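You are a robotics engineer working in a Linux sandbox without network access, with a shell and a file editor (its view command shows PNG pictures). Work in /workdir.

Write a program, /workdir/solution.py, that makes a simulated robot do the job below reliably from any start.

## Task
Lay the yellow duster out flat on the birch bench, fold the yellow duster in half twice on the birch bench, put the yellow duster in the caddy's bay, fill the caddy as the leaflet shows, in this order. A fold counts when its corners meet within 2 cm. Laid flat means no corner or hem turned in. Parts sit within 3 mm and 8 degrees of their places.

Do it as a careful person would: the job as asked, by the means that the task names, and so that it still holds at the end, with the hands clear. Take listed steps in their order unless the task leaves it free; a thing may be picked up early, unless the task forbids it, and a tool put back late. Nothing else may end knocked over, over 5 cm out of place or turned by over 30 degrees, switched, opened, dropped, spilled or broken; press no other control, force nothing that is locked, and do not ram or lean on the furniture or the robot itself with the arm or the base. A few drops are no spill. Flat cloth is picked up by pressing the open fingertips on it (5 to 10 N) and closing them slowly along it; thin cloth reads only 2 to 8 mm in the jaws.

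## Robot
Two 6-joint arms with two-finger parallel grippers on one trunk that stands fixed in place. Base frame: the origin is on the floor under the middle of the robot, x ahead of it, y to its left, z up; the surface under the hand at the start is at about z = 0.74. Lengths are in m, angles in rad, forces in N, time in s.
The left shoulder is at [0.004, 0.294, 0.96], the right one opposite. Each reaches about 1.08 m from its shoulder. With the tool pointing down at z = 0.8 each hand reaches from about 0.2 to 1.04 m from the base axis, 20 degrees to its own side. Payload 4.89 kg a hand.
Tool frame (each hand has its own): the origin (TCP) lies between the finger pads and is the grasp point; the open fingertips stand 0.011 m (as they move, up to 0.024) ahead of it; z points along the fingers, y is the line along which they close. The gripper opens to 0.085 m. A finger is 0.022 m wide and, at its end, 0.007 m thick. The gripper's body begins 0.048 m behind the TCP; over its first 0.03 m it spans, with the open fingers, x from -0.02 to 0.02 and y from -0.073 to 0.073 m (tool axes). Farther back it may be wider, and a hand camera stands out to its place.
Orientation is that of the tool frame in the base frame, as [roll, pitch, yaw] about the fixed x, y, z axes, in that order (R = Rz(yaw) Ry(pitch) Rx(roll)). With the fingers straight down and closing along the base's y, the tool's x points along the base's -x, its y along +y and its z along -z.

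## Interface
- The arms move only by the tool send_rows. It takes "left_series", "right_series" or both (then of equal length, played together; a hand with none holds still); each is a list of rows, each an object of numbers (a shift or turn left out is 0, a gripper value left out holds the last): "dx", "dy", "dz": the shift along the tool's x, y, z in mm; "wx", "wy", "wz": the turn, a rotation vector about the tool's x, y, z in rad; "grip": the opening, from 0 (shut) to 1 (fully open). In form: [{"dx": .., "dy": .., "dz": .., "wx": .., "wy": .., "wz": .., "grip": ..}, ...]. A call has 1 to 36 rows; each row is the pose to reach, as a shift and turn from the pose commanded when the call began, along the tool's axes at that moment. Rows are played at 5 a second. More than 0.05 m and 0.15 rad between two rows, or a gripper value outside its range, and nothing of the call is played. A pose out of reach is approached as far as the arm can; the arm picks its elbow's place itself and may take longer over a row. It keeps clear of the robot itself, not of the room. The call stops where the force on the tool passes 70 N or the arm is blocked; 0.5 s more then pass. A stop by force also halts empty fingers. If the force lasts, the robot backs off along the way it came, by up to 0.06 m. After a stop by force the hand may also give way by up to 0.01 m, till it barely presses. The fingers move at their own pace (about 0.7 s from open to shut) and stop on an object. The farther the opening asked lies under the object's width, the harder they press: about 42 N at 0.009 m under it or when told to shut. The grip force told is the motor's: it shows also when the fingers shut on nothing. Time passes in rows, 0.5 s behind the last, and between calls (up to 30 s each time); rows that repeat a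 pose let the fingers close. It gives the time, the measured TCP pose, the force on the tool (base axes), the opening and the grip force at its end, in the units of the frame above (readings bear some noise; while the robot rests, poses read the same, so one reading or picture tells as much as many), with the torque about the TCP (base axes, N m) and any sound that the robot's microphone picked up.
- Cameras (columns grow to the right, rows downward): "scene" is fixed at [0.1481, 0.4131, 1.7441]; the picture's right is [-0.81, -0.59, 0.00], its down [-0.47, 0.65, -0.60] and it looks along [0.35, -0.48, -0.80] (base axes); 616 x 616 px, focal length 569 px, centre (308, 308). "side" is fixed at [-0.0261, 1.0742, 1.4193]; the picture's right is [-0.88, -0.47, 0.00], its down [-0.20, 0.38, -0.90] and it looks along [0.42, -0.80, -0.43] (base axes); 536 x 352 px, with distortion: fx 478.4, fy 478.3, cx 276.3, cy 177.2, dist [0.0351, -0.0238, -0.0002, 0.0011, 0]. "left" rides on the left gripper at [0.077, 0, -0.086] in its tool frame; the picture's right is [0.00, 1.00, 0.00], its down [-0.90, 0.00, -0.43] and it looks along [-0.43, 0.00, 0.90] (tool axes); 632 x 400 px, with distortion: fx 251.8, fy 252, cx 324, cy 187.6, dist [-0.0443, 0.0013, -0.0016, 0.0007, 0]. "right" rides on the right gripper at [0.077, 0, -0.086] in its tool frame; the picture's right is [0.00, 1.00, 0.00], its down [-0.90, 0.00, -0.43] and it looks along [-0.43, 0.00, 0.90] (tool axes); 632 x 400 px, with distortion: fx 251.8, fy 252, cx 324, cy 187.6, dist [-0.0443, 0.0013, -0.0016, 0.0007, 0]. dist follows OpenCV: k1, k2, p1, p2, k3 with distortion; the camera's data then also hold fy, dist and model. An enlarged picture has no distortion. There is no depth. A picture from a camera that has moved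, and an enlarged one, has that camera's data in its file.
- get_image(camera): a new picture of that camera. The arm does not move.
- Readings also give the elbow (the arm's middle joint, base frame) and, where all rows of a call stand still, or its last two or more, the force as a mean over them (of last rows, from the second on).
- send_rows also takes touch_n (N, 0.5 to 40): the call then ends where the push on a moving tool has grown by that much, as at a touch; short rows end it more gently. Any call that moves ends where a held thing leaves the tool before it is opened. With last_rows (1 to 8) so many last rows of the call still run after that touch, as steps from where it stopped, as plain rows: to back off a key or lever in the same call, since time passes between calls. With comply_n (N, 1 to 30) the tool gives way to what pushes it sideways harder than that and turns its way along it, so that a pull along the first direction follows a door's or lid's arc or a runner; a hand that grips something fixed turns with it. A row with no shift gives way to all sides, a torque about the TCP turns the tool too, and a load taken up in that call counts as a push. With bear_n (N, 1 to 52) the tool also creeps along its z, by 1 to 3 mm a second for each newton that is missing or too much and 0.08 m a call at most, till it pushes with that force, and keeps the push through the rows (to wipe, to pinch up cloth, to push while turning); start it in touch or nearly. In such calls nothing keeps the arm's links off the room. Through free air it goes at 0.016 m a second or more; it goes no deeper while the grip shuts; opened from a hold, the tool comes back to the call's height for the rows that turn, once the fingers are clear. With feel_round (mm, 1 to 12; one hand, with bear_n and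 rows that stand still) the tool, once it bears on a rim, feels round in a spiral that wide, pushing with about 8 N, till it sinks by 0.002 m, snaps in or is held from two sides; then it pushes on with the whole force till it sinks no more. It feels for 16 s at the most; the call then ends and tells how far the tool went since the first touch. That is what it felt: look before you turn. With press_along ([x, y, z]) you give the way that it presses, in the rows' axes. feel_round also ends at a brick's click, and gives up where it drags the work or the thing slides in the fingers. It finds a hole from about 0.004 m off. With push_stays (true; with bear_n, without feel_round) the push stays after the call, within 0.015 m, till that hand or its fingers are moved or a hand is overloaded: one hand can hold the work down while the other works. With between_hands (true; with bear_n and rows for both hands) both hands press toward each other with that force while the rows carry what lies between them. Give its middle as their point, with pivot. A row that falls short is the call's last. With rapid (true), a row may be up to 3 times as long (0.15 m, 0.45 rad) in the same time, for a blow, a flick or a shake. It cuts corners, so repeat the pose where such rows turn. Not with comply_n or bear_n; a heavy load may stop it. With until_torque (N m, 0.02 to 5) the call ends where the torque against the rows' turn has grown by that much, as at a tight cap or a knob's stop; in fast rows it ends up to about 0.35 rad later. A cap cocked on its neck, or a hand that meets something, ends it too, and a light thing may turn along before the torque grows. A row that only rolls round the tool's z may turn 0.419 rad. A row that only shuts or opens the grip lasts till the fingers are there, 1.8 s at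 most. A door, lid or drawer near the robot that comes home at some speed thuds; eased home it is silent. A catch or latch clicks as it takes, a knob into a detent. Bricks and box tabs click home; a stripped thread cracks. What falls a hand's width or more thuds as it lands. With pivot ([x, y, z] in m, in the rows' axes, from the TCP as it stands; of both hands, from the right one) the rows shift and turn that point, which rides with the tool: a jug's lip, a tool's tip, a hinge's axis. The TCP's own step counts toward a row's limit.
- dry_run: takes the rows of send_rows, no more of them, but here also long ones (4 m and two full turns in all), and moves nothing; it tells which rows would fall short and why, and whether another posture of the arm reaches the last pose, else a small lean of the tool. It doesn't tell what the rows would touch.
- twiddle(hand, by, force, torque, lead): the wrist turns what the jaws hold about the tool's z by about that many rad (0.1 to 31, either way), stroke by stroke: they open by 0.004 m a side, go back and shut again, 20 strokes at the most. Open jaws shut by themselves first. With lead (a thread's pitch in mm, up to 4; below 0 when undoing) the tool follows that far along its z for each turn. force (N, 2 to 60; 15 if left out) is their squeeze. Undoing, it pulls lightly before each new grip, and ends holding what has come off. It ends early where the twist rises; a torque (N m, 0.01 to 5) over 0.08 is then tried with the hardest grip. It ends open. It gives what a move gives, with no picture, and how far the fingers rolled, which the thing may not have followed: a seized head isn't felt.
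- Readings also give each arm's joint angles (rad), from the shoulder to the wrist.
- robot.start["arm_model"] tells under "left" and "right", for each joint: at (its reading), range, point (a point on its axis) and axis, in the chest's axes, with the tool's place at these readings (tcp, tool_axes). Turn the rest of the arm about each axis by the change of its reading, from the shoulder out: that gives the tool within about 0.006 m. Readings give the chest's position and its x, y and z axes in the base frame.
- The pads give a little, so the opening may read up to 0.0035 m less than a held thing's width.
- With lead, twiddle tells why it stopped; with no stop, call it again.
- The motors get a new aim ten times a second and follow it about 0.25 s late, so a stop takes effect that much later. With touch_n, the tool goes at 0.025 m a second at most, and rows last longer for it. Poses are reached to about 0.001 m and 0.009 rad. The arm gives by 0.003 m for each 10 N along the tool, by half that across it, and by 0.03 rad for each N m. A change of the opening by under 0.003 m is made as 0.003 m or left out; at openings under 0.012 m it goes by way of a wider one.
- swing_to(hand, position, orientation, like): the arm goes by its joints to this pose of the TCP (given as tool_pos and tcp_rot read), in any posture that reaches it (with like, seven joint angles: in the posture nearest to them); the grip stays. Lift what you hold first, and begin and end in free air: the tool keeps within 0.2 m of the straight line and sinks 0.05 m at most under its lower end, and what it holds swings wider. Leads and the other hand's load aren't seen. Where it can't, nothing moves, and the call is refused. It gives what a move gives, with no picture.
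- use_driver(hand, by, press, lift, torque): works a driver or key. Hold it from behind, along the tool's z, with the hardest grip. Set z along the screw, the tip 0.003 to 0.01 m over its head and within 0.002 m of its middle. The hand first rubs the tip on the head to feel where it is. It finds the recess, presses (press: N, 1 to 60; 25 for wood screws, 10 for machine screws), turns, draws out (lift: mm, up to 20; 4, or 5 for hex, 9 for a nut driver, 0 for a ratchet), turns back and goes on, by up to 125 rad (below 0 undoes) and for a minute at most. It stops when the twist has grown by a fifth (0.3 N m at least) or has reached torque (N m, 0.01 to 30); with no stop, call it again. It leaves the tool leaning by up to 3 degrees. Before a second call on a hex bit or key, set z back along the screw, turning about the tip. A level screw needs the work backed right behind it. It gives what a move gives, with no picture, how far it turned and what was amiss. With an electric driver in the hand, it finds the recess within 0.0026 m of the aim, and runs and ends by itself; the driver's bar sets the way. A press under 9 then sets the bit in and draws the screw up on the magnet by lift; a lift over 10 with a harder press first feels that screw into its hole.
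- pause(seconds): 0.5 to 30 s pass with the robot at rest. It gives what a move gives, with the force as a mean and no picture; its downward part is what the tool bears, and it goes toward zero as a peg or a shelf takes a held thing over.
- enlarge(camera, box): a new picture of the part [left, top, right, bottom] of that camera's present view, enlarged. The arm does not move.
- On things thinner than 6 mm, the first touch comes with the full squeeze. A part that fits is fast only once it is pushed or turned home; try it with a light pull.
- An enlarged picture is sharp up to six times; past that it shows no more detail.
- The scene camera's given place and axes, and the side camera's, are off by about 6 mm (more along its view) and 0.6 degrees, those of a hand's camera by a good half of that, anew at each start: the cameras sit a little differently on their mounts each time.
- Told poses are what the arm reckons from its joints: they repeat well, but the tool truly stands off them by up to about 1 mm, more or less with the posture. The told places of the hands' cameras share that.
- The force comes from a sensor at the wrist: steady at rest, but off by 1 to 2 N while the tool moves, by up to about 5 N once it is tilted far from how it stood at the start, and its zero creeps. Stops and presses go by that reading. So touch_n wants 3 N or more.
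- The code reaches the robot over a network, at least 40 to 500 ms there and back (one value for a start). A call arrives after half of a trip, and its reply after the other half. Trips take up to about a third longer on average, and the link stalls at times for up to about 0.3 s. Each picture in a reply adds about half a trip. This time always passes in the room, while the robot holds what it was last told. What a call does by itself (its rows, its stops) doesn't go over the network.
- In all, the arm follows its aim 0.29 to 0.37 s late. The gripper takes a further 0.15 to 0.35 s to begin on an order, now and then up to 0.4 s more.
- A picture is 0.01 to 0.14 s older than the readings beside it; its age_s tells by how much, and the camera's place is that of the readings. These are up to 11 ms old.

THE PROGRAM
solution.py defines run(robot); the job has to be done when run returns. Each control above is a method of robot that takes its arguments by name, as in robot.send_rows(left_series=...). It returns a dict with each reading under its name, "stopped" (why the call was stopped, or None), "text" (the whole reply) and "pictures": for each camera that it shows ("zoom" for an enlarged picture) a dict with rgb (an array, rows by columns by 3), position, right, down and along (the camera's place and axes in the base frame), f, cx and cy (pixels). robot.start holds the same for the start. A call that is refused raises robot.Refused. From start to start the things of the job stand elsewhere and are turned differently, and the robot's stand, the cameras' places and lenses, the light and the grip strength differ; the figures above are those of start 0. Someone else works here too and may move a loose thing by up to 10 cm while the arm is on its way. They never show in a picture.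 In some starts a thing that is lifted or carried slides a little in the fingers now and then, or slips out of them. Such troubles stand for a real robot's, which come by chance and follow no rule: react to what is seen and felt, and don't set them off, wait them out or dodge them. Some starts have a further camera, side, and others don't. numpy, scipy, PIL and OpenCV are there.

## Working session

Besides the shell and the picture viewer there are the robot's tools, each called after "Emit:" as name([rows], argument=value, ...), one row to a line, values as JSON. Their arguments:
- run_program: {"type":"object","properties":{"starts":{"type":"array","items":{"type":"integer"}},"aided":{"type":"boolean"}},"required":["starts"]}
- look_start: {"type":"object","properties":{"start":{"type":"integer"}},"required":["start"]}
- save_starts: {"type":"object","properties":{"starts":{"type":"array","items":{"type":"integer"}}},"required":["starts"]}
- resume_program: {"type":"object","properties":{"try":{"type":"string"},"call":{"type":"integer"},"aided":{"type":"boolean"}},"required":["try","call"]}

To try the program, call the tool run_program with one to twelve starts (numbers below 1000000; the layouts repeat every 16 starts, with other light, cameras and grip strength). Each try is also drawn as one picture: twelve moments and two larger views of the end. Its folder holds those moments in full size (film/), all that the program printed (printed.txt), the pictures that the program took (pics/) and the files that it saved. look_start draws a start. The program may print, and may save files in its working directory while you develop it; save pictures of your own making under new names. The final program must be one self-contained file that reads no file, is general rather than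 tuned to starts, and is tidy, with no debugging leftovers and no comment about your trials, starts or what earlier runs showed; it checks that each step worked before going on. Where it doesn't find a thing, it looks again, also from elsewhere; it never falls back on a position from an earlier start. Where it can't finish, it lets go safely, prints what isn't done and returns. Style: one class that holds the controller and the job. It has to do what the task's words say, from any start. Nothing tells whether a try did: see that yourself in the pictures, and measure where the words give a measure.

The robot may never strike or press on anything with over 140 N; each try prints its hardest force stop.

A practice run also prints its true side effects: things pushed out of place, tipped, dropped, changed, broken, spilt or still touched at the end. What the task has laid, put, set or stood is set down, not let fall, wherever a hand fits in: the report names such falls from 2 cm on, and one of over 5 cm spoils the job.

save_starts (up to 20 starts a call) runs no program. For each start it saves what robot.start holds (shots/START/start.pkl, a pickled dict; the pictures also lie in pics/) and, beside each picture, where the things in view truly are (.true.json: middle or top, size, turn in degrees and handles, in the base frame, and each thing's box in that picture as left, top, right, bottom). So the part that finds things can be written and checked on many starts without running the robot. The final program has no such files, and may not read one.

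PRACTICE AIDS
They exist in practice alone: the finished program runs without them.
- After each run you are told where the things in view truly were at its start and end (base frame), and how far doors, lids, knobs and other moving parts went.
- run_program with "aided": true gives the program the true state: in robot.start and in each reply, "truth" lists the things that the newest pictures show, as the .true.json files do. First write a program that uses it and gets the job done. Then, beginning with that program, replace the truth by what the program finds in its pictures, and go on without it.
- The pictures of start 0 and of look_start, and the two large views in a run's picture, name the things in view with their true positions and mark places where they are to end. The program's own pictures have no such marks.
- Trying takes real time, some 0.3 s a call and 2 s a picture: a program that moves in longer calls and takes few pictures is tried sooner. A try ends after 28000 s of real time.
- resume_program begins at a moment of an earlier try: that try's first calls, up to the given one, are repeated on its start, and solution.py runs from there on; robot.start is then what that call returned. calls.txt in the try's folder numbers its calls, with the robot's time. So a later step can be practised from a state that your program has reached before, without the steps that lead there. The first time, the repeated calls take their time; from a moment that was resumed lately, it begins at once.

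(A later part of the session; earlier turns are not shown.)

```bash
cd /workdir/dev; sed -n 226,300p src/60_cloth.py; cat src/80_job.py src/90_run.py src/00_head.py
```

```text
        low, high = cells.min(0) - 0.015, cells.max(0) + 0.015
        self.duster = (low + high) / 2
        floor = BAY_FLOOR if self.in_bay(self.duster) else BENCH
        half = (high - low) / 2
        views = self.look_round("left", at_height(self.duster, floor + 0.01), (*half, 0.01), np.clip(2.7 * half.max(), 0.3, 0.43),
                                0.27 * way(np.radians([0, 90, 180, 270])))
        return trace_duster(views, plan_grid(low - 0.01, high + 0.01, 0.001), floor)

    def in_bay(self, places):
        offsets = turned(places - on_caddy(self.caddy, BAY_MIDDLE)[:2], -self.caddy[2])
        return np.all(np.abs(offsets) < np.add(BAY_HALF, 0.003))

    def flat_gap(self, places):
        """How far places on the bench are from the things on it."""
        points = at_height(places, BENCH + 0.003)
        return np.minimum(self.room_gap(points), box_gap(points, at_height(self.caddy, BENCH), self.caddy[2], [*CADDY_HALF, 1]))

    def lane(self, depth, width):
        """The y of the freest strip of bench of this size along its front edge, rather near the right arm."""
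        places = self.corner[1] + np.arange(0.72, 1.12, 0.005)
        strips = places[:, None, None] * (0, 1) + plan_grid((0, -width / 2), (depth + 0.01, width / 2 + 0.001), width / 20).reshape(-1, 2)
        return places[np.argmin(25 * np.maximum(0.055 - self.flat_gap(strips + (self.corner[0], 0)).min(1), 0) + places)]

    def over_edge(self, hang, overturning, tilt=0.0, height=0.006):
        """Ends for cloth that hangs down so far: it is hung before the bench and drawn up over the edge, which turns its hem out.

        Their courses begin with the one that is farthest from the edge. Laying it on its other face costs something.
        """
        ends = []
        for short, aside in itertools.product((0, 0.025, 0.05, 0.08), (0, 0.02)):
            depth = hang + 0.025 - short
            end = np.array([self.corner[0] + depth, self.lane(depth + 0.015, DUSTER + 0.02) + aside, BENCH + height])
            courses = [[(depth - 0.06, hang + 0.01, lean), (depth + clear, hang + 0.01, lean), (depth + clear, 0.055, lean),
                        (depth - 0.05, 0.045, max(lean / 2, tilt)), (0.04, 0.022, tilt), (0, 0, tilt)]
                       for clear, lean in ((0.045, 0.4), (0.04, 0.7), (0.025, 0.5), (0.02, 0.2))]
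            ends += [(end, line, courses, 15 * short + 10 * aside + cost) for line, cost in ((np.pi / 2, 0), (-np.pi / 2, overturning))]
        return ends

    def holds_at(self, duster, point, sense, deeper):
        """Ways to pinch the cloth along its outline, just after a point of that (sense 1) or just before it (-1)."""
        holds = []
        best = sense * self.V.get('turn', 0) * (duster.share > HALF_OPEN)  # dev
        for skip, cost in ((0.01, 0), (0.03, 0.8), (0.05, 1.1)):
            first, last = np.take(duster.outline, sorted(point + sense * round(run / STRIDE) for run in (skip, skip + PINCH)), 0, mode="wrap")
            inward = across(unit(last - first))
            holds += [((first + last) / 2 + (0.012 + deeper + 0.02 * abs(turn)) * inward, heading(inward) + turn, cost + 2 * abs(turn - best))
                      for turn in (0, -0.4, 0.4)]
        return holds

    def hem_plan(self, duster, deeper, least_gap):
        """A plan for the two hands to lay the duster down by the ends of the best hem that they can take this far apart, or None."""
        for first, last in find_hems(duster):
            hang = np.hypot(DUSTER - 0.012, 0.7 * max(DUSTER - length(duster.outline[last] - duster.outline[first]), 0))
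            holds = self.holds_at(duster, first, 1, deeper), self.holds_at(duster, last, -1, deeper)
            plans = self.two_hand_plans(holds, self.over_edge(hang, 6 if duster.share < HALF_OPEN else np.inf))
            plan = self.best_plan(plan for plan in plans if plan.gap > least_gap)
            self.log('hem', least_gap, duster.outline[[first, last]].round(3).tolist(), plan and plan.cost)  # dev
            if plan:
                plan.notes = dict(hem=[(duster.outline[first],), (duster.outline[last],)])  # dev
                return plan
        return None

    def corner_plan(self, duster, deeper):
        """A plan for the left hand to pull the duster by a corner to where both hands reach it."""
        angles, inward = corner_angles(duster.outline)
        end = np.array([self.corner[0] + 0.27, self.lane(0.27, 0.2), BENCH + 0.006])
        course = [(0.18, 0.3, 0), (0.04, 0.022, 0), (0, 0, 0)]
        for point in np.argsort(angles + 30 * duster.thickness)[::4]:
            holds = self.holds_at(duster, point, 1, deeper) + self.holds_at(duster, point, -1, deeper)
            if plan := self.best_plan(self.one_hand_plans(holds, end, wrap(np.pi - inward[point]), course)):
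                return plan
        raise RuntimeError("the duster lies where no hand can take it")

    def spread(self, duster, deeper):
        """Lay the duster down anew, if it is mostly open by a whole hem; for that, it may be fetched to where the hands have room."""

    # ------------------------------------------------------------ the whole job

    def work(self):
        """Do the steps in their order, each only after the one before it has turned out well."""
        self.survey()
        self.find_parts()
        self.log('surveyed')  # dev
        self.steps = self.do_duster()
        self.log('RESULT', self.steps)  # dev
        if self.V.get('fill', 1e9) < wall(): return  # dev
        if self.steps < 4:
            return
        for part in 2 * self.parts:
            if not part.seated:
                self.tag = part.paint  # dev
                self.seat(part)
        self.tag = 'end'  # dev
        self.check_sockets()
        self.log('end', ' | '.join(self.ptext(p) for p in self.parts))  # dev
        self.duster, self.steps = on_caddy(self.caddy, BAY_MIDDLE)[:2], 3
        self.steps += int(self.in_bay(self.see_duster().corners.mean(0)))

    def stand_clear(self):
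        """Set down what the hands still hold, and take them away from the things."""
        if self.load:
            self.put_back()
        if not all(self.opening.values()):
            self.leave_cloth()
        for hand in HANDS:
            self.travel({hand: self.parked(hand)}, OPEN)

    def run(self):
        for stage in (self.work, self.stand_clear):
            try:
                stage()
            except (RuntimeError, self.robot.Refused) as trouble:
                self.log('TROUBLE stop', trouble)  # dev
                print(f"Stopped: {trouble}.")
        undone = [*DUSTER_STEPS[self.steps:], *(f"the {part.name} isn't in its socket" for part in self.parts if not part.seated)]
        self.log('RESULT', undone)  # dev
        print(f"Not done: {'; '.join(undone)}." if undone else "The duster lies folded in the bay and the caddy is filled.")


def run(robot):
    CaddyJob(robot).run()
"""Lay out and fold a duster, put it in a caddy, and fill the caddy with bottles, jars and brushes.

A hand's pose is the vector [x, y, z, yaw, lean x, lean y]: the tool points down, is turned by
yaw about the vertical (at 0 its camera is on the robot's side) and then leans so that the
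fingers point along the horizontal vector 'lean', by that vector's length in rad.
"""
import functools
import itertools
import re
import time
from types import SimpleNamespace

import cv2
import numpy as np
from scipy import ndimage, optimize, spatial
from scipy.spatial.transform import Rotation

BENCH = 0.74                       # height of the bench top
BENCH_SIZE = (0.81, 1.31)
FREE_END = 0.25                    # so much of its left end has nothing beside it
SHELF = (0.6, 0.55)                # its front edge, behind and above the front edge of the bench
HANDS = ("left", "right")
OPEN = 0.085
DOWN = np.diag([-1.0, 1.0, -1.0])
UP = np.array([0.0, 0.0, 1.0])
```

```bash
cd /workdir/dev; cat src/35_duster.py; cat src/50_ctl.py
```

```text
# ---------------------------------------------------------------- the duster

DUSTER = 0.275                     # its side
PINCH = 0.04                       # the opening from which the fingers pinch it up
STRIDE = 0.002                     # between the points of its outline

OVERHANG = 0.024                   # how far it is slid over the bench's end to be taken by its faces
INSETS = (0.04, 0.069)             # how far from its near corner it is taken there, once and twice folded
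HANDHOLD = 0.01                    # how far beyond the bench's end the fingertips meet
HALF_OPEN = 0.62                   # from this share of its area on, it is no longer laid on its other face
MOSTLY_OPEN = 0.75                 # from this one on, its hems are looked after
WIDE = 0.152                       # from this gap between the hands on, it comes to lie without pleats
ROUNDS = 120                       # how often it is handled at the most
PATIENCE = 24000                   # and for how many seconds of real time

DUSTER_STEPS = ("the duster isn't laid flat", "the duster isn't folded", "the duster isn't folded a second time", "the duster isn't in the bay")
# How it looks after each step: the range of the share of its area that shows, of its short and of its long sides,
# and how much of a corner may be missing.
LOOKS = [((0.95, 1.05), (0.26, 0.285), (0.26, 0.285), 0.0095),
         ((0.47, 0.515), (0.128, 0.145), (0.255, 0.287), 0.016),
         ((0.235, 0.272), (0.125, 0.144), (0.128, 0.146), 0.02),
         ((0.225, 0.28), (0.118, 0.148), (0.125, 0.15), 0.024)]


DEBUG = {}  # dev
def duster_cover(view, grid, floor):
    """From 0 to 1: how surely the duster covers each cell of a map of the bench in a view."""
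    rgb = sample(view.rgb, project(view, at_height(grid, floor + 0.001)))
    tone = tones(cv2.GaussianBlur(rgb.astype(np.float32), (0, 0), 0.8))
    yellow = tone[..., 2] - tone[..., 1]
    wood = np.percentile(yellow[(rgb.max(-1) > 50) & (tone[..., 1] > 0.1)], 20)
    return np.clip((yellow - wood - 0.1) / 0.4, 0, 1) * (tone[..., 1] > 0) * (rgb.max(-1) > 12)


def trace_duster(views, grid, floor):
    """The duster's outline (anticlockwise), its thickness just inside each point of that, and its map of heights."""
    step = grid[1, 0, 0] - grid[0, 0, 0]
    cover = np.mean([duster_cover(view, grid, floor) for view in views], 0)
    mask = largest_patch(ndimage.binary_opening(cover > 0.5))
    heights, agreement = height_map(views, grid, floor + np.concatenate([np.arange(-2, 12), np.arange(12, 56, 1.5)]) / 1000)
    heights = np.where(agreement > 0.15, heights - floor, 0.02)
    contours = cv2.findContours(np.uint8(mask), cv2.RETR_EXTERNAL, cv2.CHAIN_APPROX_NONE)[0]
    cells = ndimage.gaussian_filter1d(max(contours, key=len)[:, 0, ::-1] * 1.0, 1.5, axis=0, mode="wrap")
    if np.sum(across(cells) * np.roll(cells, -1, 0)) < 0:
        cells = cells[::-1]
    run = np.concatenate([[0], np.cumsum(length(np.diff(cells, axis=0)))])
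    cells = np.stack([np.interp(np.arange(0, run[-1], STRIDE / step), run, column) for column in cells.T], 1)
    inward = way(corner_angles(cells, 0.012)[1])
    thickness = np.median([ndimage.map_coordinates(heights, (cells + inward * depth / step).T, order=0)
                           for depth in (0.005, 0.008, 0.011)], 0)
    outline = grid[0, 0] + cells * step
    corners = four_corners(outline)
    tips = outline[length(outline[:, None] - corners).argmin(0)]
    sides = length(corners - np.roll(corners, 1, 0)).reshape(2, 2).T
    DEBUG.update(cells=grid[mask], heights=heights[mask])  # dev
    return SimpleNamespace(outline=outline, thickness=thickness, curled=np.clip((thickness - 0.003) / 0.005, 0, 1),
                           share=mask.sum() * (step / DUSTER) ** 2, corners=corners, tips=tips, sides=sides[np.argsort(sides.sum(1))],
                           gap=length(tips - corners).max(), skew=np.subtract(*length(tips[:2] - tips[2:])))


def corner_angles(outline, span=0.022):
    """The inner angle at each point of an outline, and the heading that halves it."""
    count = round(span / STRIDE)
    ahead, behind = (heading(np.roll(outline, shift, 0) - outline) for shift in (-count, count))
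    angles = (behind - ahead) % (2 * np.pi)
    return angles, ahead + angles / 2


def find_hems(duster):
    """Sides of the outline to take the duster by, the most promising first, each by its first and last point's numbers.

    The side across from it is turned out as it is laid down, so that is where curls and folds are best found.
    """
    outline, count = duster.outline, len(duster.outline)
    angles = corner_angles(outline)[0]
    thin = ndimage.uniform_filter1d(np.clip((0.007 - duster.thickness) / 0.004, 0, 1), 21, mode="wrap")
    worth = 0.04 * np.exp(-(np.maximum(angles - 1.6, 0) / 0.6) ** 2) * (1 + thin)
    ends = {*np.flatnonzero((angles == ndimage.minimum_filter1d(angles, 15, mode="wrap")) & (angles < 2.6)), *np.flatnonzero(angles < 3.3)[::12]}
    hems = []
    for first, last in itertools.permutations(ends, 2):
        span = outline[last] - outline[first]
        if 0.12 < length(span) < 1.08 * DUSTER:
            side = outline.take(np.arange(first, first + (last - first) % count), 0, mode="wrap")
            bulge = np.max((outline[first] - side) @ across(unit(span)))
            dislike = np.interp(heading(span), (-0.7, -0.3, 0.6, 1.2, 1.9, 2.5), (0.06, 0.03, 0.04, 0.18, 0.18, 0.09), period=2 * np.pi)
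            if duster.share > MOSTLY_OPEN:
                depth = (outline - outline[first]) @ across(unit(span))
                dislike = 0.4 * dislike - 2.4 * np.mean(duster.curled * (depth / DUSTER - 0.5))
            hems.append((length(span) - 1.5 * bulge - dislike + worth[first] + worth[last], first, last))
    chosen = []
    for _, *pair in sorted(hems, reverse=True):
        if len(chosen) < 14 and all(length(outline[pair] - outline[others]).max() > 0.025 for others in chosen):
            chosen.append(pair)
    return chosen


def from_left(corners, width):
    """The four corners, beginning with those of the left side, and the direction in which that side looks.

    That side may hang over an edge; it is put at this width from the other one.
    """
    corners = np.roll(corners, -np.argmax((corners + np.roll(corners, -1, 0))[:, 1]), 0)
    outward = unit(corners[:2].sum(0) - corners[2:].sum(0))
    return np.vstack([corners[[3, 2]] + width * outward, corners[2:]]), outward


def four_corners(outline):
    """Where the sides of a four-sided outline meet, anticlockwise."""
    slant = np.radians(cv2.minAreaRect(np.float32(outline))[2]) + np.pi / 4
    tips = np.argmax(outline @ way(slant + np.arange(4) * np.pi / 2).T, 0)
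    sides = []
    for first, last in zip(tips, np.roll(tips, -1)):
        count = max((last - first) % len(outline), 4)
        points = outline.take(np.arange(first + count // 8, first + count - count // 8), 0, mode="wrap")
        along, place = cv2.fitLine(np.float32(points * 1000), cv2.DIST_L1, 0, 0.01, 0.001).reshape(2, 2)
        sides.append([*across(along), -across(along) @ place / 1000])
    meetings = np.cross(np.roll(sides, 1, 0), sides)
    return meetings[:, :2] / (meetings[:, 2:] + 1e-9)


class CaddyJob:
    """Controls the two arms and does the job with them."""

    def __init__(self, robot):
        self.robot = robot
        self.reading = dict(robot.start)
        chest = np.array(self.reading["chest axes"]).T
        self.shoulder = {hand: self.reading["chest position"] + chest @ robot.start["arm_model"][hand]["point"][0]
                         for hand in HANDS}
        self.aim = {hand: self.measured(hand) for hand in HANDS}
        self.aim_known = dict.fromkeys(HANDS, True)
        self.opening = dict.fromkeys(HANDS, OPEN)
        self.zero = dict.fromkeys(HANDS, 0.0)       # the push that each wrist's sensor reads in free air
        self.mount = {hand: np.zeros(6) for hand in HANDS}
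        self.wood = dict.fromkeys(HANDS)
        self.corner = None          # the bench's near right corner
        self.caddy = None           # x, y and yaw
        self.board = None           # x, y and yaw
        self.duster = None          # x and y of its middle
        self.steps = 0              # how many of the duster's steps are done
        self.blocks = {}            # hulls round the things that stay where they are
        self.parts = [SimpleNamespace(name=name, paint=paint, kind=kind, socket=socket, foot=None, axis=UP, seated=False, tried=[])
                      for name, paint, kind, socket in PARTS]
        self.load = None            # the part in the right hand, with its foot and axis in the tool frame

    # ------------------------------------------------------------ moving

    def measured(self, hand):
        axes = Rotation.from_euler("xyz", self.reading[hand + "_tcp_rot"]).as_matrix()
        return self.unwound(hand, pose_from(self.reading[hand + "_tool_pos"], axes))

    def force(self, hand):
        return np.array(self.reading[hand + "_contact_force"])

    def width(self, hand):
        return self.reading[hand + "_grip_width"]

    def tips(self, hand):
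        return backed(self.aim[hand], -tip_reach(self.opening[hand]))[:3]

    def off_by(self, goals):
        return max(length(self.measured(hand)[:3] - goal[:3]) for hand, goal in goals.items())

    def pan(self, hand, wrist):
        """The heading of the arm when its wrist is over this place."""
        out = wrist[..., :2] - self.shoulder[hand][:2]
        return heading(out) + np.sign(self.shoulder[hand][1]) * np.arcsin(np.minimum(0.134 / length(out), 1))

    def unwound(self, hand, poses):
        """The same poses, with yaw counted from the middle of the wrist's range."""
        poses = np.array(poses, float)
        pan = self.pan(hand, poses[..., :3] - 0.242 * axes_of(poses)[..., 2])
        poses[..., 3] = pan + wrap(poses[..., 3] - pan)
        return poses

    def series(self, rows):
        """Each hand's poses as the robot takes them: as steps from its present aim."""
        series = {}
        for hand, poses in rows.items():
            axes = axes_of(self.aim[hand])
            turns = Rotation.from_matrix(axes.T @ axes_of(poses)).as_rotvec()
            for last, turn in zip(turns, turns[1:]):
                turn -= 2 * np.pi * unit(turn) * (length(turn - last) > np.pi)
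            steps = np.hstack([(poses[:, :3] - self.aim[hand][:3]) @ axes * 1000, turns])
            series[hand + "_series"] = [dict(zip(("dx", "dy", "dz", "wx", "wy", "wz"), step)) for step in steps.tolist()]
        return series

    def play(self, rows, grips=None, **options):
        """Send each hand through its poses, one a row; tells why the robot stopped early, if it did.

        Cloth that leaves the fingers is no reason to stop.
        """
        first, count = 0, len(next(iter(rows.values())))
        if "bear_n" in options:
            options["bear_n"] = float(max(options["bear_n"] + np.mean([self.zero[hand] for hand in rows]), 1))
        while first < count:
            batch = {hand: np.array(poses)[first:first + 36] for hand, poses in rows.items()}
            series = self.series(batch)
            for hand, poses in batch.items():
                self.aim[hand] = poses[-1]
                for row, opening in zip(series[hand + "_series"], [] if grips is None else grips[first:]):
                    row["grip"] = float(np.clip(opening / OPEN, 0, 1))
                    self.opening[hand] = opening
            reply = self.robot.send_rows(**series, **options)
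            self.reading.update(reply)
            short = re.search(r"hand out of reach.*", reply["text"])
            for hand in rows:
                cut_short = reply["stopped"] or short or "bear_n" in options
                if cut_short or not self.aim_known[hand]:
                    self.aim[hand] = self.measured(hand)
                    self.aim_known[hand] = not cut_short and length(self.force(hand)) < 3
            slip = re.search(r"row (\d+).*left the tool", reply["stopped"] or "")
            if reply["stopped"] and (self.load or not slip):
                return reply["stopped"]
            if short and self.off_by({hand: poses[-1] for hand, poses in batch.items()}) > 0.015:
                return short[0]
            misses = np.sum([length(poses - self.aim[hand]) for hand, poses in batch.items()], 0)
            first += 1 + np.argmin(misses[:int(slip[1])]) if slip else 36
        return None

    def rows_through(self, goals, speed, starts=None):
        """Rows that lead each hand through its waypoints, all in step, easing in and out."""
        ways = {hand: np.vstack([(starts or self.aim)[hand], poses]) for hand, poses in goals.items()}
        for points in ways.values():
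            points[:, 3] = np.unwrap(points[:, 3])
        legs = [np.diff(points, axis=0) for points in ways.values()]
        spans = np.max([np.maximum(length(leg[:, :3]) / speed, (np.abs(leg[:, 3]) + length(leg[:, 4:])) / 0.72)
                        for leg in legs], 0) + 1e-6
        knots = np.concatenate([[0], np.cumsum(spans)])
        count = int(np.ceil(knots[-1] * 5))
        pace = np.array([0.5] + [1.0] * (count - 1) + [0.5]) if count > 2 else np.ones(count)
        times = np.cumsum(pace) / pace.sum() * knots[-1]
        return {hand: np.stack([np.interp(times, knots, column) for column in points.T], 1)
                for hand, points in ways.items()}

    def move(self, goals, speed=0.24, grip=None, **options):
        rows = self.rows_through(goals, speed)
        count = len(next(iter(rows.values())))
        return self.play(rows, None if grip is None else [grip] * count, **options)

    def lead(self, goals, speed):
        """A move that has to get to its end."""
        if stopped := self.move(goals, speed):
            raise RuntimeError(f"the arms were stopped: {stopped}")

    def set_grip(self, hands, openings, **options):
        """Work the fingers through these openings while the hands stand still."""
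        return self.play({hand: [self.aim[hand]] * len(openings) for hand in hands}, openings, **options)

    # ------------------------------------------------------------ looking

    def look(self, hand, at=None):
        """A picture from a hand's camera; given points, an enlarged one that just shows them."""
        if at is None:
            picture = self.robot.get_image(camera=hand)["pictures"][hand]
        else:
            whole = self.camera_of(hand)
            pixels = project(whole, at)
            size = np.array(whole.rgb.shape[1::-1])
            low, high = pixels.min(0), pixels.max(0)
            half = size / 2 * np.clip(np.max((high - low) / size), 1 / 6, 1)
            middle = np.clip((low + high) / 2, half, size - half)
            box = np.round([*(middle - half), *(middle + half)]).astype(int).tolist()
            picture = self.robot.enlarge(camera=hand, box=box)["pictures"]["zoom"]
        view = mounted(view_from(picture), self.mount[hand])
        view.wood, view.clear = self.wood[hand], clear_of_fingers(view, self.measured(hand), self.width(hand))
        return view

    def camera_of(self, hand, pose=None):
        """The hand's camera as it would stand at a pose."""
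        view, start = view_from(self.robot.start["pictures"][hand]), self.robot.start
        first = Rotation.from_euler("xyz", start[hand + "_tcp_rot"]).as_matrix()
        pose = self.aim[hand] if pose is None else pose
        change = axes_of(pose) @ first.T
        view.told_eye = pose[:3] + change @ (view.told_eye - start[hand + "_tool_pos"])
        view.told_axes = view.told_axes @ change.T
        return mounted(view, self.mount[hand])

    @staticmethod
    def viewpoint(target, distance, yaw, slant=(0.0, 0.0)):
        """The pose that has the target in the clear part of the picture, seen along a slant from above."""
        axes = axes_of(pose_of(target, yaw, slant))
        axes = axes @ Rotation.from_rotvec([0, 0.2, 0]).as_matrix()
        sight = axes_of(pose_of(target, yaw, slant))[:, 2]
        return pose_from(target - distance * sight - axes @ [0.077, 0, -0.086], axes)
```

```bash
cd /workdir/dev; cat src/55_room.py; diff src_bak9/60_cloth.py src/60_cloth.py | grep -n -i -A3 -B3 "lower = \|goal = "
```

```text
    # ------------------------------------------------------------ keeping clear

    def balls(self, hand, poses, opening):
        """Centres and radii of balls that cover a hand, its load and its arm at each pose, and the reserve of reach."""
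        poses, own = np.atleast_2d(poses), hand_balls(opening)
        if self.load and hand == "right":
            kind = self.load.part.kind
            heights = np.arange(0.6 * kind.radius, kind.height, 0.008)[:, None]
            own = np.vstack([own, np.hstack([self.load.foot + heights * self.load.axis, 0 * heights + kind.radius])])
        centres, radii, within = arm_balls(self.shoulder[hand], poses)
        placed = poses[:, None, :3] + own[:, :3] @ axes_of(poses).transpose(0, 2, 1)
        big = own[:, 3] > 0.015
        folded = (length(np.hstack([placed[:, big], centres[:, -8:]])[:, :, None] - centres[:, None, :8])
                  - np.concatenate([own[big, 3], radii[-8:]])[:, None] - radii[:8])
        radii = radii + ([0.015] * 34 + [0.004] * 3)           # the arm's housings have corners that the balls miss
        return np.hstack([placed, centres]), np.concatenate([own[:, 3], radii]), np.minimum(within, folded.min((1, 2)) - 0.022)

    def room_gap(self, points, but=None):
        """How far points are from the walls, the shelf and the things on the bench, but for one part."""
        x, y, z = np.moveaxis(points - at_height(self.corner, BENCH), -1, 0)
        gaps = [y, BENCH_SIZE[0] - x, np.maximum(SHELF[0] - x, SHELF[1] - z)]
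        gaps += [hull_gap(points, hull.equations) for hull in self.blocks.values()]
        if self.caddy is not None:
            gaps.append(np.maximum(box_gap(points, at_height(self.caddy, BENCH), self.caddy[2], [*CADDY_HALF, CADDY_TOP - BENCH]),
                                   -box_gap(points, on_caddy(self.caddy, BAY_MIDDLE, BENCH), self.caddy[2], [*BAY_HALF, 1])))
        if self.board is not None:
            gaps.append(box_gap(points, at_height(self.board, BENCH), self.board[2], [*BOARD_HALF, BOARD_TOP - BENCH]))
            gaps.append(box_gap(points, on_caddy(self.board, HOLDER[0], BOARD_TOP), self.board[2], HOLDER[1]))
        gaps += [cylinder_gap(points, part.foot, part.axis, part.kind.height, max(part.kind.radius, 0.009))
                 for part in self.parts if part.foot is not None and part is not but]
        return np.min(gaps, 0)

    def gaps(self, hand, poses, opening, but=None):
        """For each pose and each ball of the hand and arm, its gap to the room; below zero where out of reach."""
        centres, radii, within = self.balls(hand, poses, opening)
        gaps = self.room_gap(centres, but)
        x, y, z = np.moveaxis(centres - at_height(self.corner, BENCH), -1, 0)
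        gaps = np.where(radii > 0.01, np.minimum(gaps, np.maximum(z, np.minimum(y - BENCH_SIZE[1], FREE_END - x))), gaps) - radii
        return np.where(within[:, None] > 0, gaps, within[:, None] - 0.1)

    def clearance(self, hand, poses, opening, but=None):
        return self.gaps(hand, poses, opening, but).min(1)

    def apart(self, left, right, opening, crosswise=False):
        """The gap between the two arms at pairs of poses, or at every left pose with every right one."""
        (a, a_radii, _), (b, b_radii, _) = self.balls("left", left, opening), self.balls("right", right, opening)
        in_a, in_b = ((radii > 0.007) | (np.arange(len(radii)) % 7 == 0) for radii in (a_radii, b_radii))
        a, b, both = a[:, in_a], b[:, in_b], a_radii[in_a, None] + b_radii[in_b]

        def gaps(one, other):
            squares = np.sum(one ** 2, -1)[..., None] + np.sum(other ** 2, -1)[..., None, :]
            return (np.sqrt(np.abs(squares - 2 * one @ np.swapaxes(other, -1, -2))) - both).min((-1, -2))

        return np.array([gaps(one, b) for one in a]) if crosswise else gaps(a, b)

    def leeway(self, rows, opening, but=None):
        """For each row, the least gap to the room and between the arms; a hand without rows stands still."""
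        left, right = (rows.get(hand, self.aim[hand]) for hand in HANDS)
        return np.min([self.apart(left, right, opening),
                       *(self.clearance(hand, poses, opening, but) for hand, poses in rows.items())], 0)

    def legs_to(self, goals, opening, margin=0.014):
        """The stops (up, across, down) of the lowest clear way from where the hands are to their goals."""
        ends = {hand: self.unwound(hand, [self.aim[hand], goal]) for hand, goal in goals.items()}
        lowest = min(poses[:, 2].min() for poses in ends.values())
        at_ends = self.leeway(ends, opening) - 0.002
        detours = itertools.product([0, *np.arange(lowest + 0.02, 1.0, 0.02), 1.03, 1.12], (0, -0.08, 0.08, -0.16, 0.2))
        ways = []
        for height, aside in sorted(detours, key=lambda detour: max(detour[0], lowest) + 2 * abs(detour[1])):
            stops = {}
            for hand, (first, last) in ends.items():
                middle = raised((first + last) / 2, aside, np.array([-0.5, np.sign(self.shoulder[hand][1]), 0]))
                stops[hand] = np.array([first, middle, last, last])
                stops[hand][:3, 2] = np.maximum(stops[hand][:3, 2], height)
            rows = self.rows_through(stops, 0.06)
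            run = np.cumsum(np.max([length(np.diff(poses[:, :4], axis=0, prepend=poses[:1, :4]) * (1, 1, 1, 0.05))
                                    for poses in rows.values()], 0))
            needed = np.minimum(margin, np.minimum(at_ends[0] + 0.08 * run, at_ends[1] + 0.08 * (run[-1] - run)))
            gaps = self.leeway(rows, opening)
            ways.append((np.min(gaps - needed), gaps.min(), stops))
            if ways[-1][0] >= 0:
                break
        spare, gap, stops = max(ways, key=lambda tried: tried[0])
        if spare < 0 and gap < min(0.002, *at_ends):
            raise RuntimeError("there is no clear way for the arm")
        return [{hand: poses[leg] for hand, poses in stops.items()} for leg in ([0], [1, 2], [3])]

    def reaches(self, rows):
        """Whether the robot finds that the hands can go from where they are through these poses."""
        text = self.robot.dry_run(**self.series(rows))["text"]  # dev
        if "fall short" in text: self.log('DRY', text[:200])  # dev
        return "fall short" not in text  # dev
        return "fall short" not in self.robot.dry_run(**self.series(rows))["text"]

    def within_reach(self, ways, opening):
        """Whether the robot, too, finds that the hands can get to the beginning of these ways and go along them."""
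        try:
            legs = self.legs_to({hand: raised(poses[0], 0.02) for hand, poses in ways.items()}, opening)
        except RuntimeError:
            return False
        return self.reaches({hand: np.vstack([*(leg[hand] for leg in legs), poses]) for hand, poses in ways.items()})

    def travel(self, goals, grip=None):
        """Bring hands to their goals through free air, by a detour where the straight way isn't clear."""
        rows, starts = {hand: [] for hand in goals}, self.aim
        for leg in self.legs_to(goals, max(map(self.width, goals)) if grip is None else grip):
            for hand, poses in self.rows_through(leg, 0.24, starts).items():
                rows[hand] += [*poses, poses[-1]]
            starts = {hand: poses[-1] for hand, poses in leg.items()}
        stopped = self.play(rows, None if grip is None else [grip] * len(rows[hand]))
        if not stopped and self.off_by(goals) > 0.004:
            self.log('OFF', self.off_by(goals))  # dev
            self.aim.update({hand: self.measured(hand) for hand in goals})
            stopped = self.move(goals, 0.06)
        if stopped or self.off_by(goals) > 0.01:
            raise RuntimeError(f"the arm didn't get to its goal: {stopped or 'out of reach'}")
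        self.zero.update({hand: np.clip(-self.force(hand) @ axes_of(goal)[:, 2], -6, 6) for hand, goal in goals.items()})

    def parked(self, hand):
        return pose_of((0.38, 0.36 * np.sign(self.shoulder[hand][1]), 1.04))

    def face(self, hand, target, distance, slant=(0.0, 0.0), yaw=0.0):
        """Bring a hand's camera before a target, as nearly from this side as there is room; the other hand gives way."""
        other = HANDS[hand == "left"]
        if length(self.aim[other][:3] - self.parked(other)[:3]) > 0.02:
            self.travel({other: self.parked(other)})
        shifts = plan_grid((-0.6, -0.6), (0.61, 0.61), 0.1).reshape(-1, 2)
        for shift in shifts[np.argsort(length(shifts))]:
            goal = {hand: self.viewpoint(target, distance, yaw, slant + shift)}
            if self.leeway(goal, OPEN).min() > 0.025:
                return self.travel(goal, OPEN if self.opening[hand] else None)
        raise RuntimeError("the camera can't be brought into place")

    def look_round(self, hand, target, half, distance, slants):
        """Enlarged views of a box round the target, along each of these slants."""
        views = []
        for slant in slants:
            self.face(hand, target, distance, np.array(slant))
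            views.append(self.look(hand, box_round(target, half)))
        return views

    # ------------------------------------------------------------ the survey

    def survey(self):
        """Look over the bench from high up, and find the things on it and the errors of the hands' cameras."""
        views = {hand: [] for hand in HANDS}
        for x, sides, slant in ((0.46, (0.5, -0.36), 0.0), (0.76, (0.42, -0.2), 0.4)):
            self.move({hand: self.viewpoint(at_height((x, y), BENCH), 0.55, 0, (slant, 0)) for hand, y in zip(HANDS, sides)})
            for hand in HANDS:
                views[hand].append(self.look(hand))
        self.move({"left": self.viewpoint(at_height((0.5, 0.06), BENCH), 0.52, 0), "right": self.parked("right")})
        views["left"].append(self.look("left"))
        for hand in HANDS:
            self.wood[hand] = wood_tone(views[hand])
            for view in views[hand]:
                view.wood = self.wood[hand]
        self.map_room(views)
        self.find_caddy("left")
        for hand in HANDS:
            self.calibrate(hand)
        self.map_room(views)
        self.duster = self.corner + (0.22, 0.9)

    def map_room(self, views):
        views = [mounted(view, self.mount[hand]) for hand in HANDS for view in views[hand]]
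        self.corner = find_corner(views)
        hulls = {"leaflet": find_leaflet(views, self.corner), "shirt": find_shirt(views, self.corner)}
        self.blocks = {name: hull for name, hull in hulls.items() if hull}

    def find_caddy(self, hand):
        """Search the bench for the caddy, beginning where it was last seen."""
        places = [self.corner + (0.22, y) for y in (0.68, 0.45, 0.9)]
        for near in places if self.caddy is None else [self.caddy[:2], *places]:
            for slant in ((0, 0), (0.2, -0.3)):
                view, = self.look_round(hand, at_height(near, CADDY_TOP), (0.22, 0.24, 0), 0.48, [slant])
                caddy, count = search_caddy(view, near - 0.26, near + 0.26)
                if count > 3.5:
                    return self.put_caddy(caddy)
        raise RuntimeError("the caddy isn't to be seen")

    def put_caddy(self, caddy):
        """Note the caddy's pose, and with it those of the parts in it."""
        self.caddy = caddy
        for part in self.parts:
            if part.seated:
                part.foot, part.axis = on_caddy(caddy, part.socket, SOCKET_FLOOR), UP

    def sight_caddy(self, view, tolerance=0.0006):
        """The view with the numbers and pixel places of the caddy's dots in it, or None if it shows too few."""
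        caddy = self.caddy
        for _ in range(2):
            numbers, pixels = sight_dots(view, caddy)
            if len(numbers) >= 3:
                caddy, _, miss = fit_caddy([(view, numbers, pixels)], caddy)
                if miss < tolerance:
                    self.put_caddy(caddy)
                    return view, numbers, pixels
            middle = on_caddy(self.caddy, DOT_PLACES.mean(0))[:2]
            caddy = search_caddy(view, middle - 0.17, middle + 0.17)[0]
        return None

    def calibrate(self, hand):
        """Find how the hand's camera sits on its mount, from views of the caddy's dots with the hand turned."""
        side = np.sign(self.shoulder[hand][1])
        for _ in range(3):
            sightings = []
            for yaw, slant in ((0, (0, 0)), (1.5, (0.2, -0.2 * side)), (-1.5, (0.2, -0.2 * side))):
                middle = on_caddy(self.caddy, DOT_PLACES.mean(0))
                self.face(hand, middle, 0.27, np.array(slant), yaw - 0.4 * side)
                sightings.append(self.sight_caddy(self.look(hand, box_round(middle, (0.11, 0.11, 0))), 0.003))
            if all(sightings):
                caddy, mount, miss = fit_caddy(sightings, self.caddy, self.mount[hand])
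                self.log('cal', hand, caddy, mount, miss, [len(s[1]) for s in sightings])  # dev
                if miss < 0.0005:
                    self.mount[hand] = mount
                    return self.put_caddy(caddy)
            self.find_caddy(hand)
        raise RuntimeError("the caddy can't be measured")
124----
125->             shift, turn = (aside * (abs(aside) > 0.03), missing + 0.004 * np.sign(missing)), 0
126-382c406
127:<         lower = tip + at_height(0.004 * outward, -0.037)
128----
129:>         lower = tip + at_height(-0.002 * outward, -0.035)
130-411c435
131:<         goal = at_height(corners[2] + hold - corners[1] + ((hold - start[:2]) @ outward + 0.005) * outward, BENCH + 0.012)
132----
133:>         goal = at_height(corners[2] + hold - corners[1] + ((hold - start[:2]) @ outward + 0.01) * outward, BENCH + 0.012)
134-422c446
135-<         hang, bay, ways = DUSTER / 2 - OVERHANGS[1] + HANDHOLD, on_caddy(self.caddy, BAY_MIDDLE)[:2], []
136----
```

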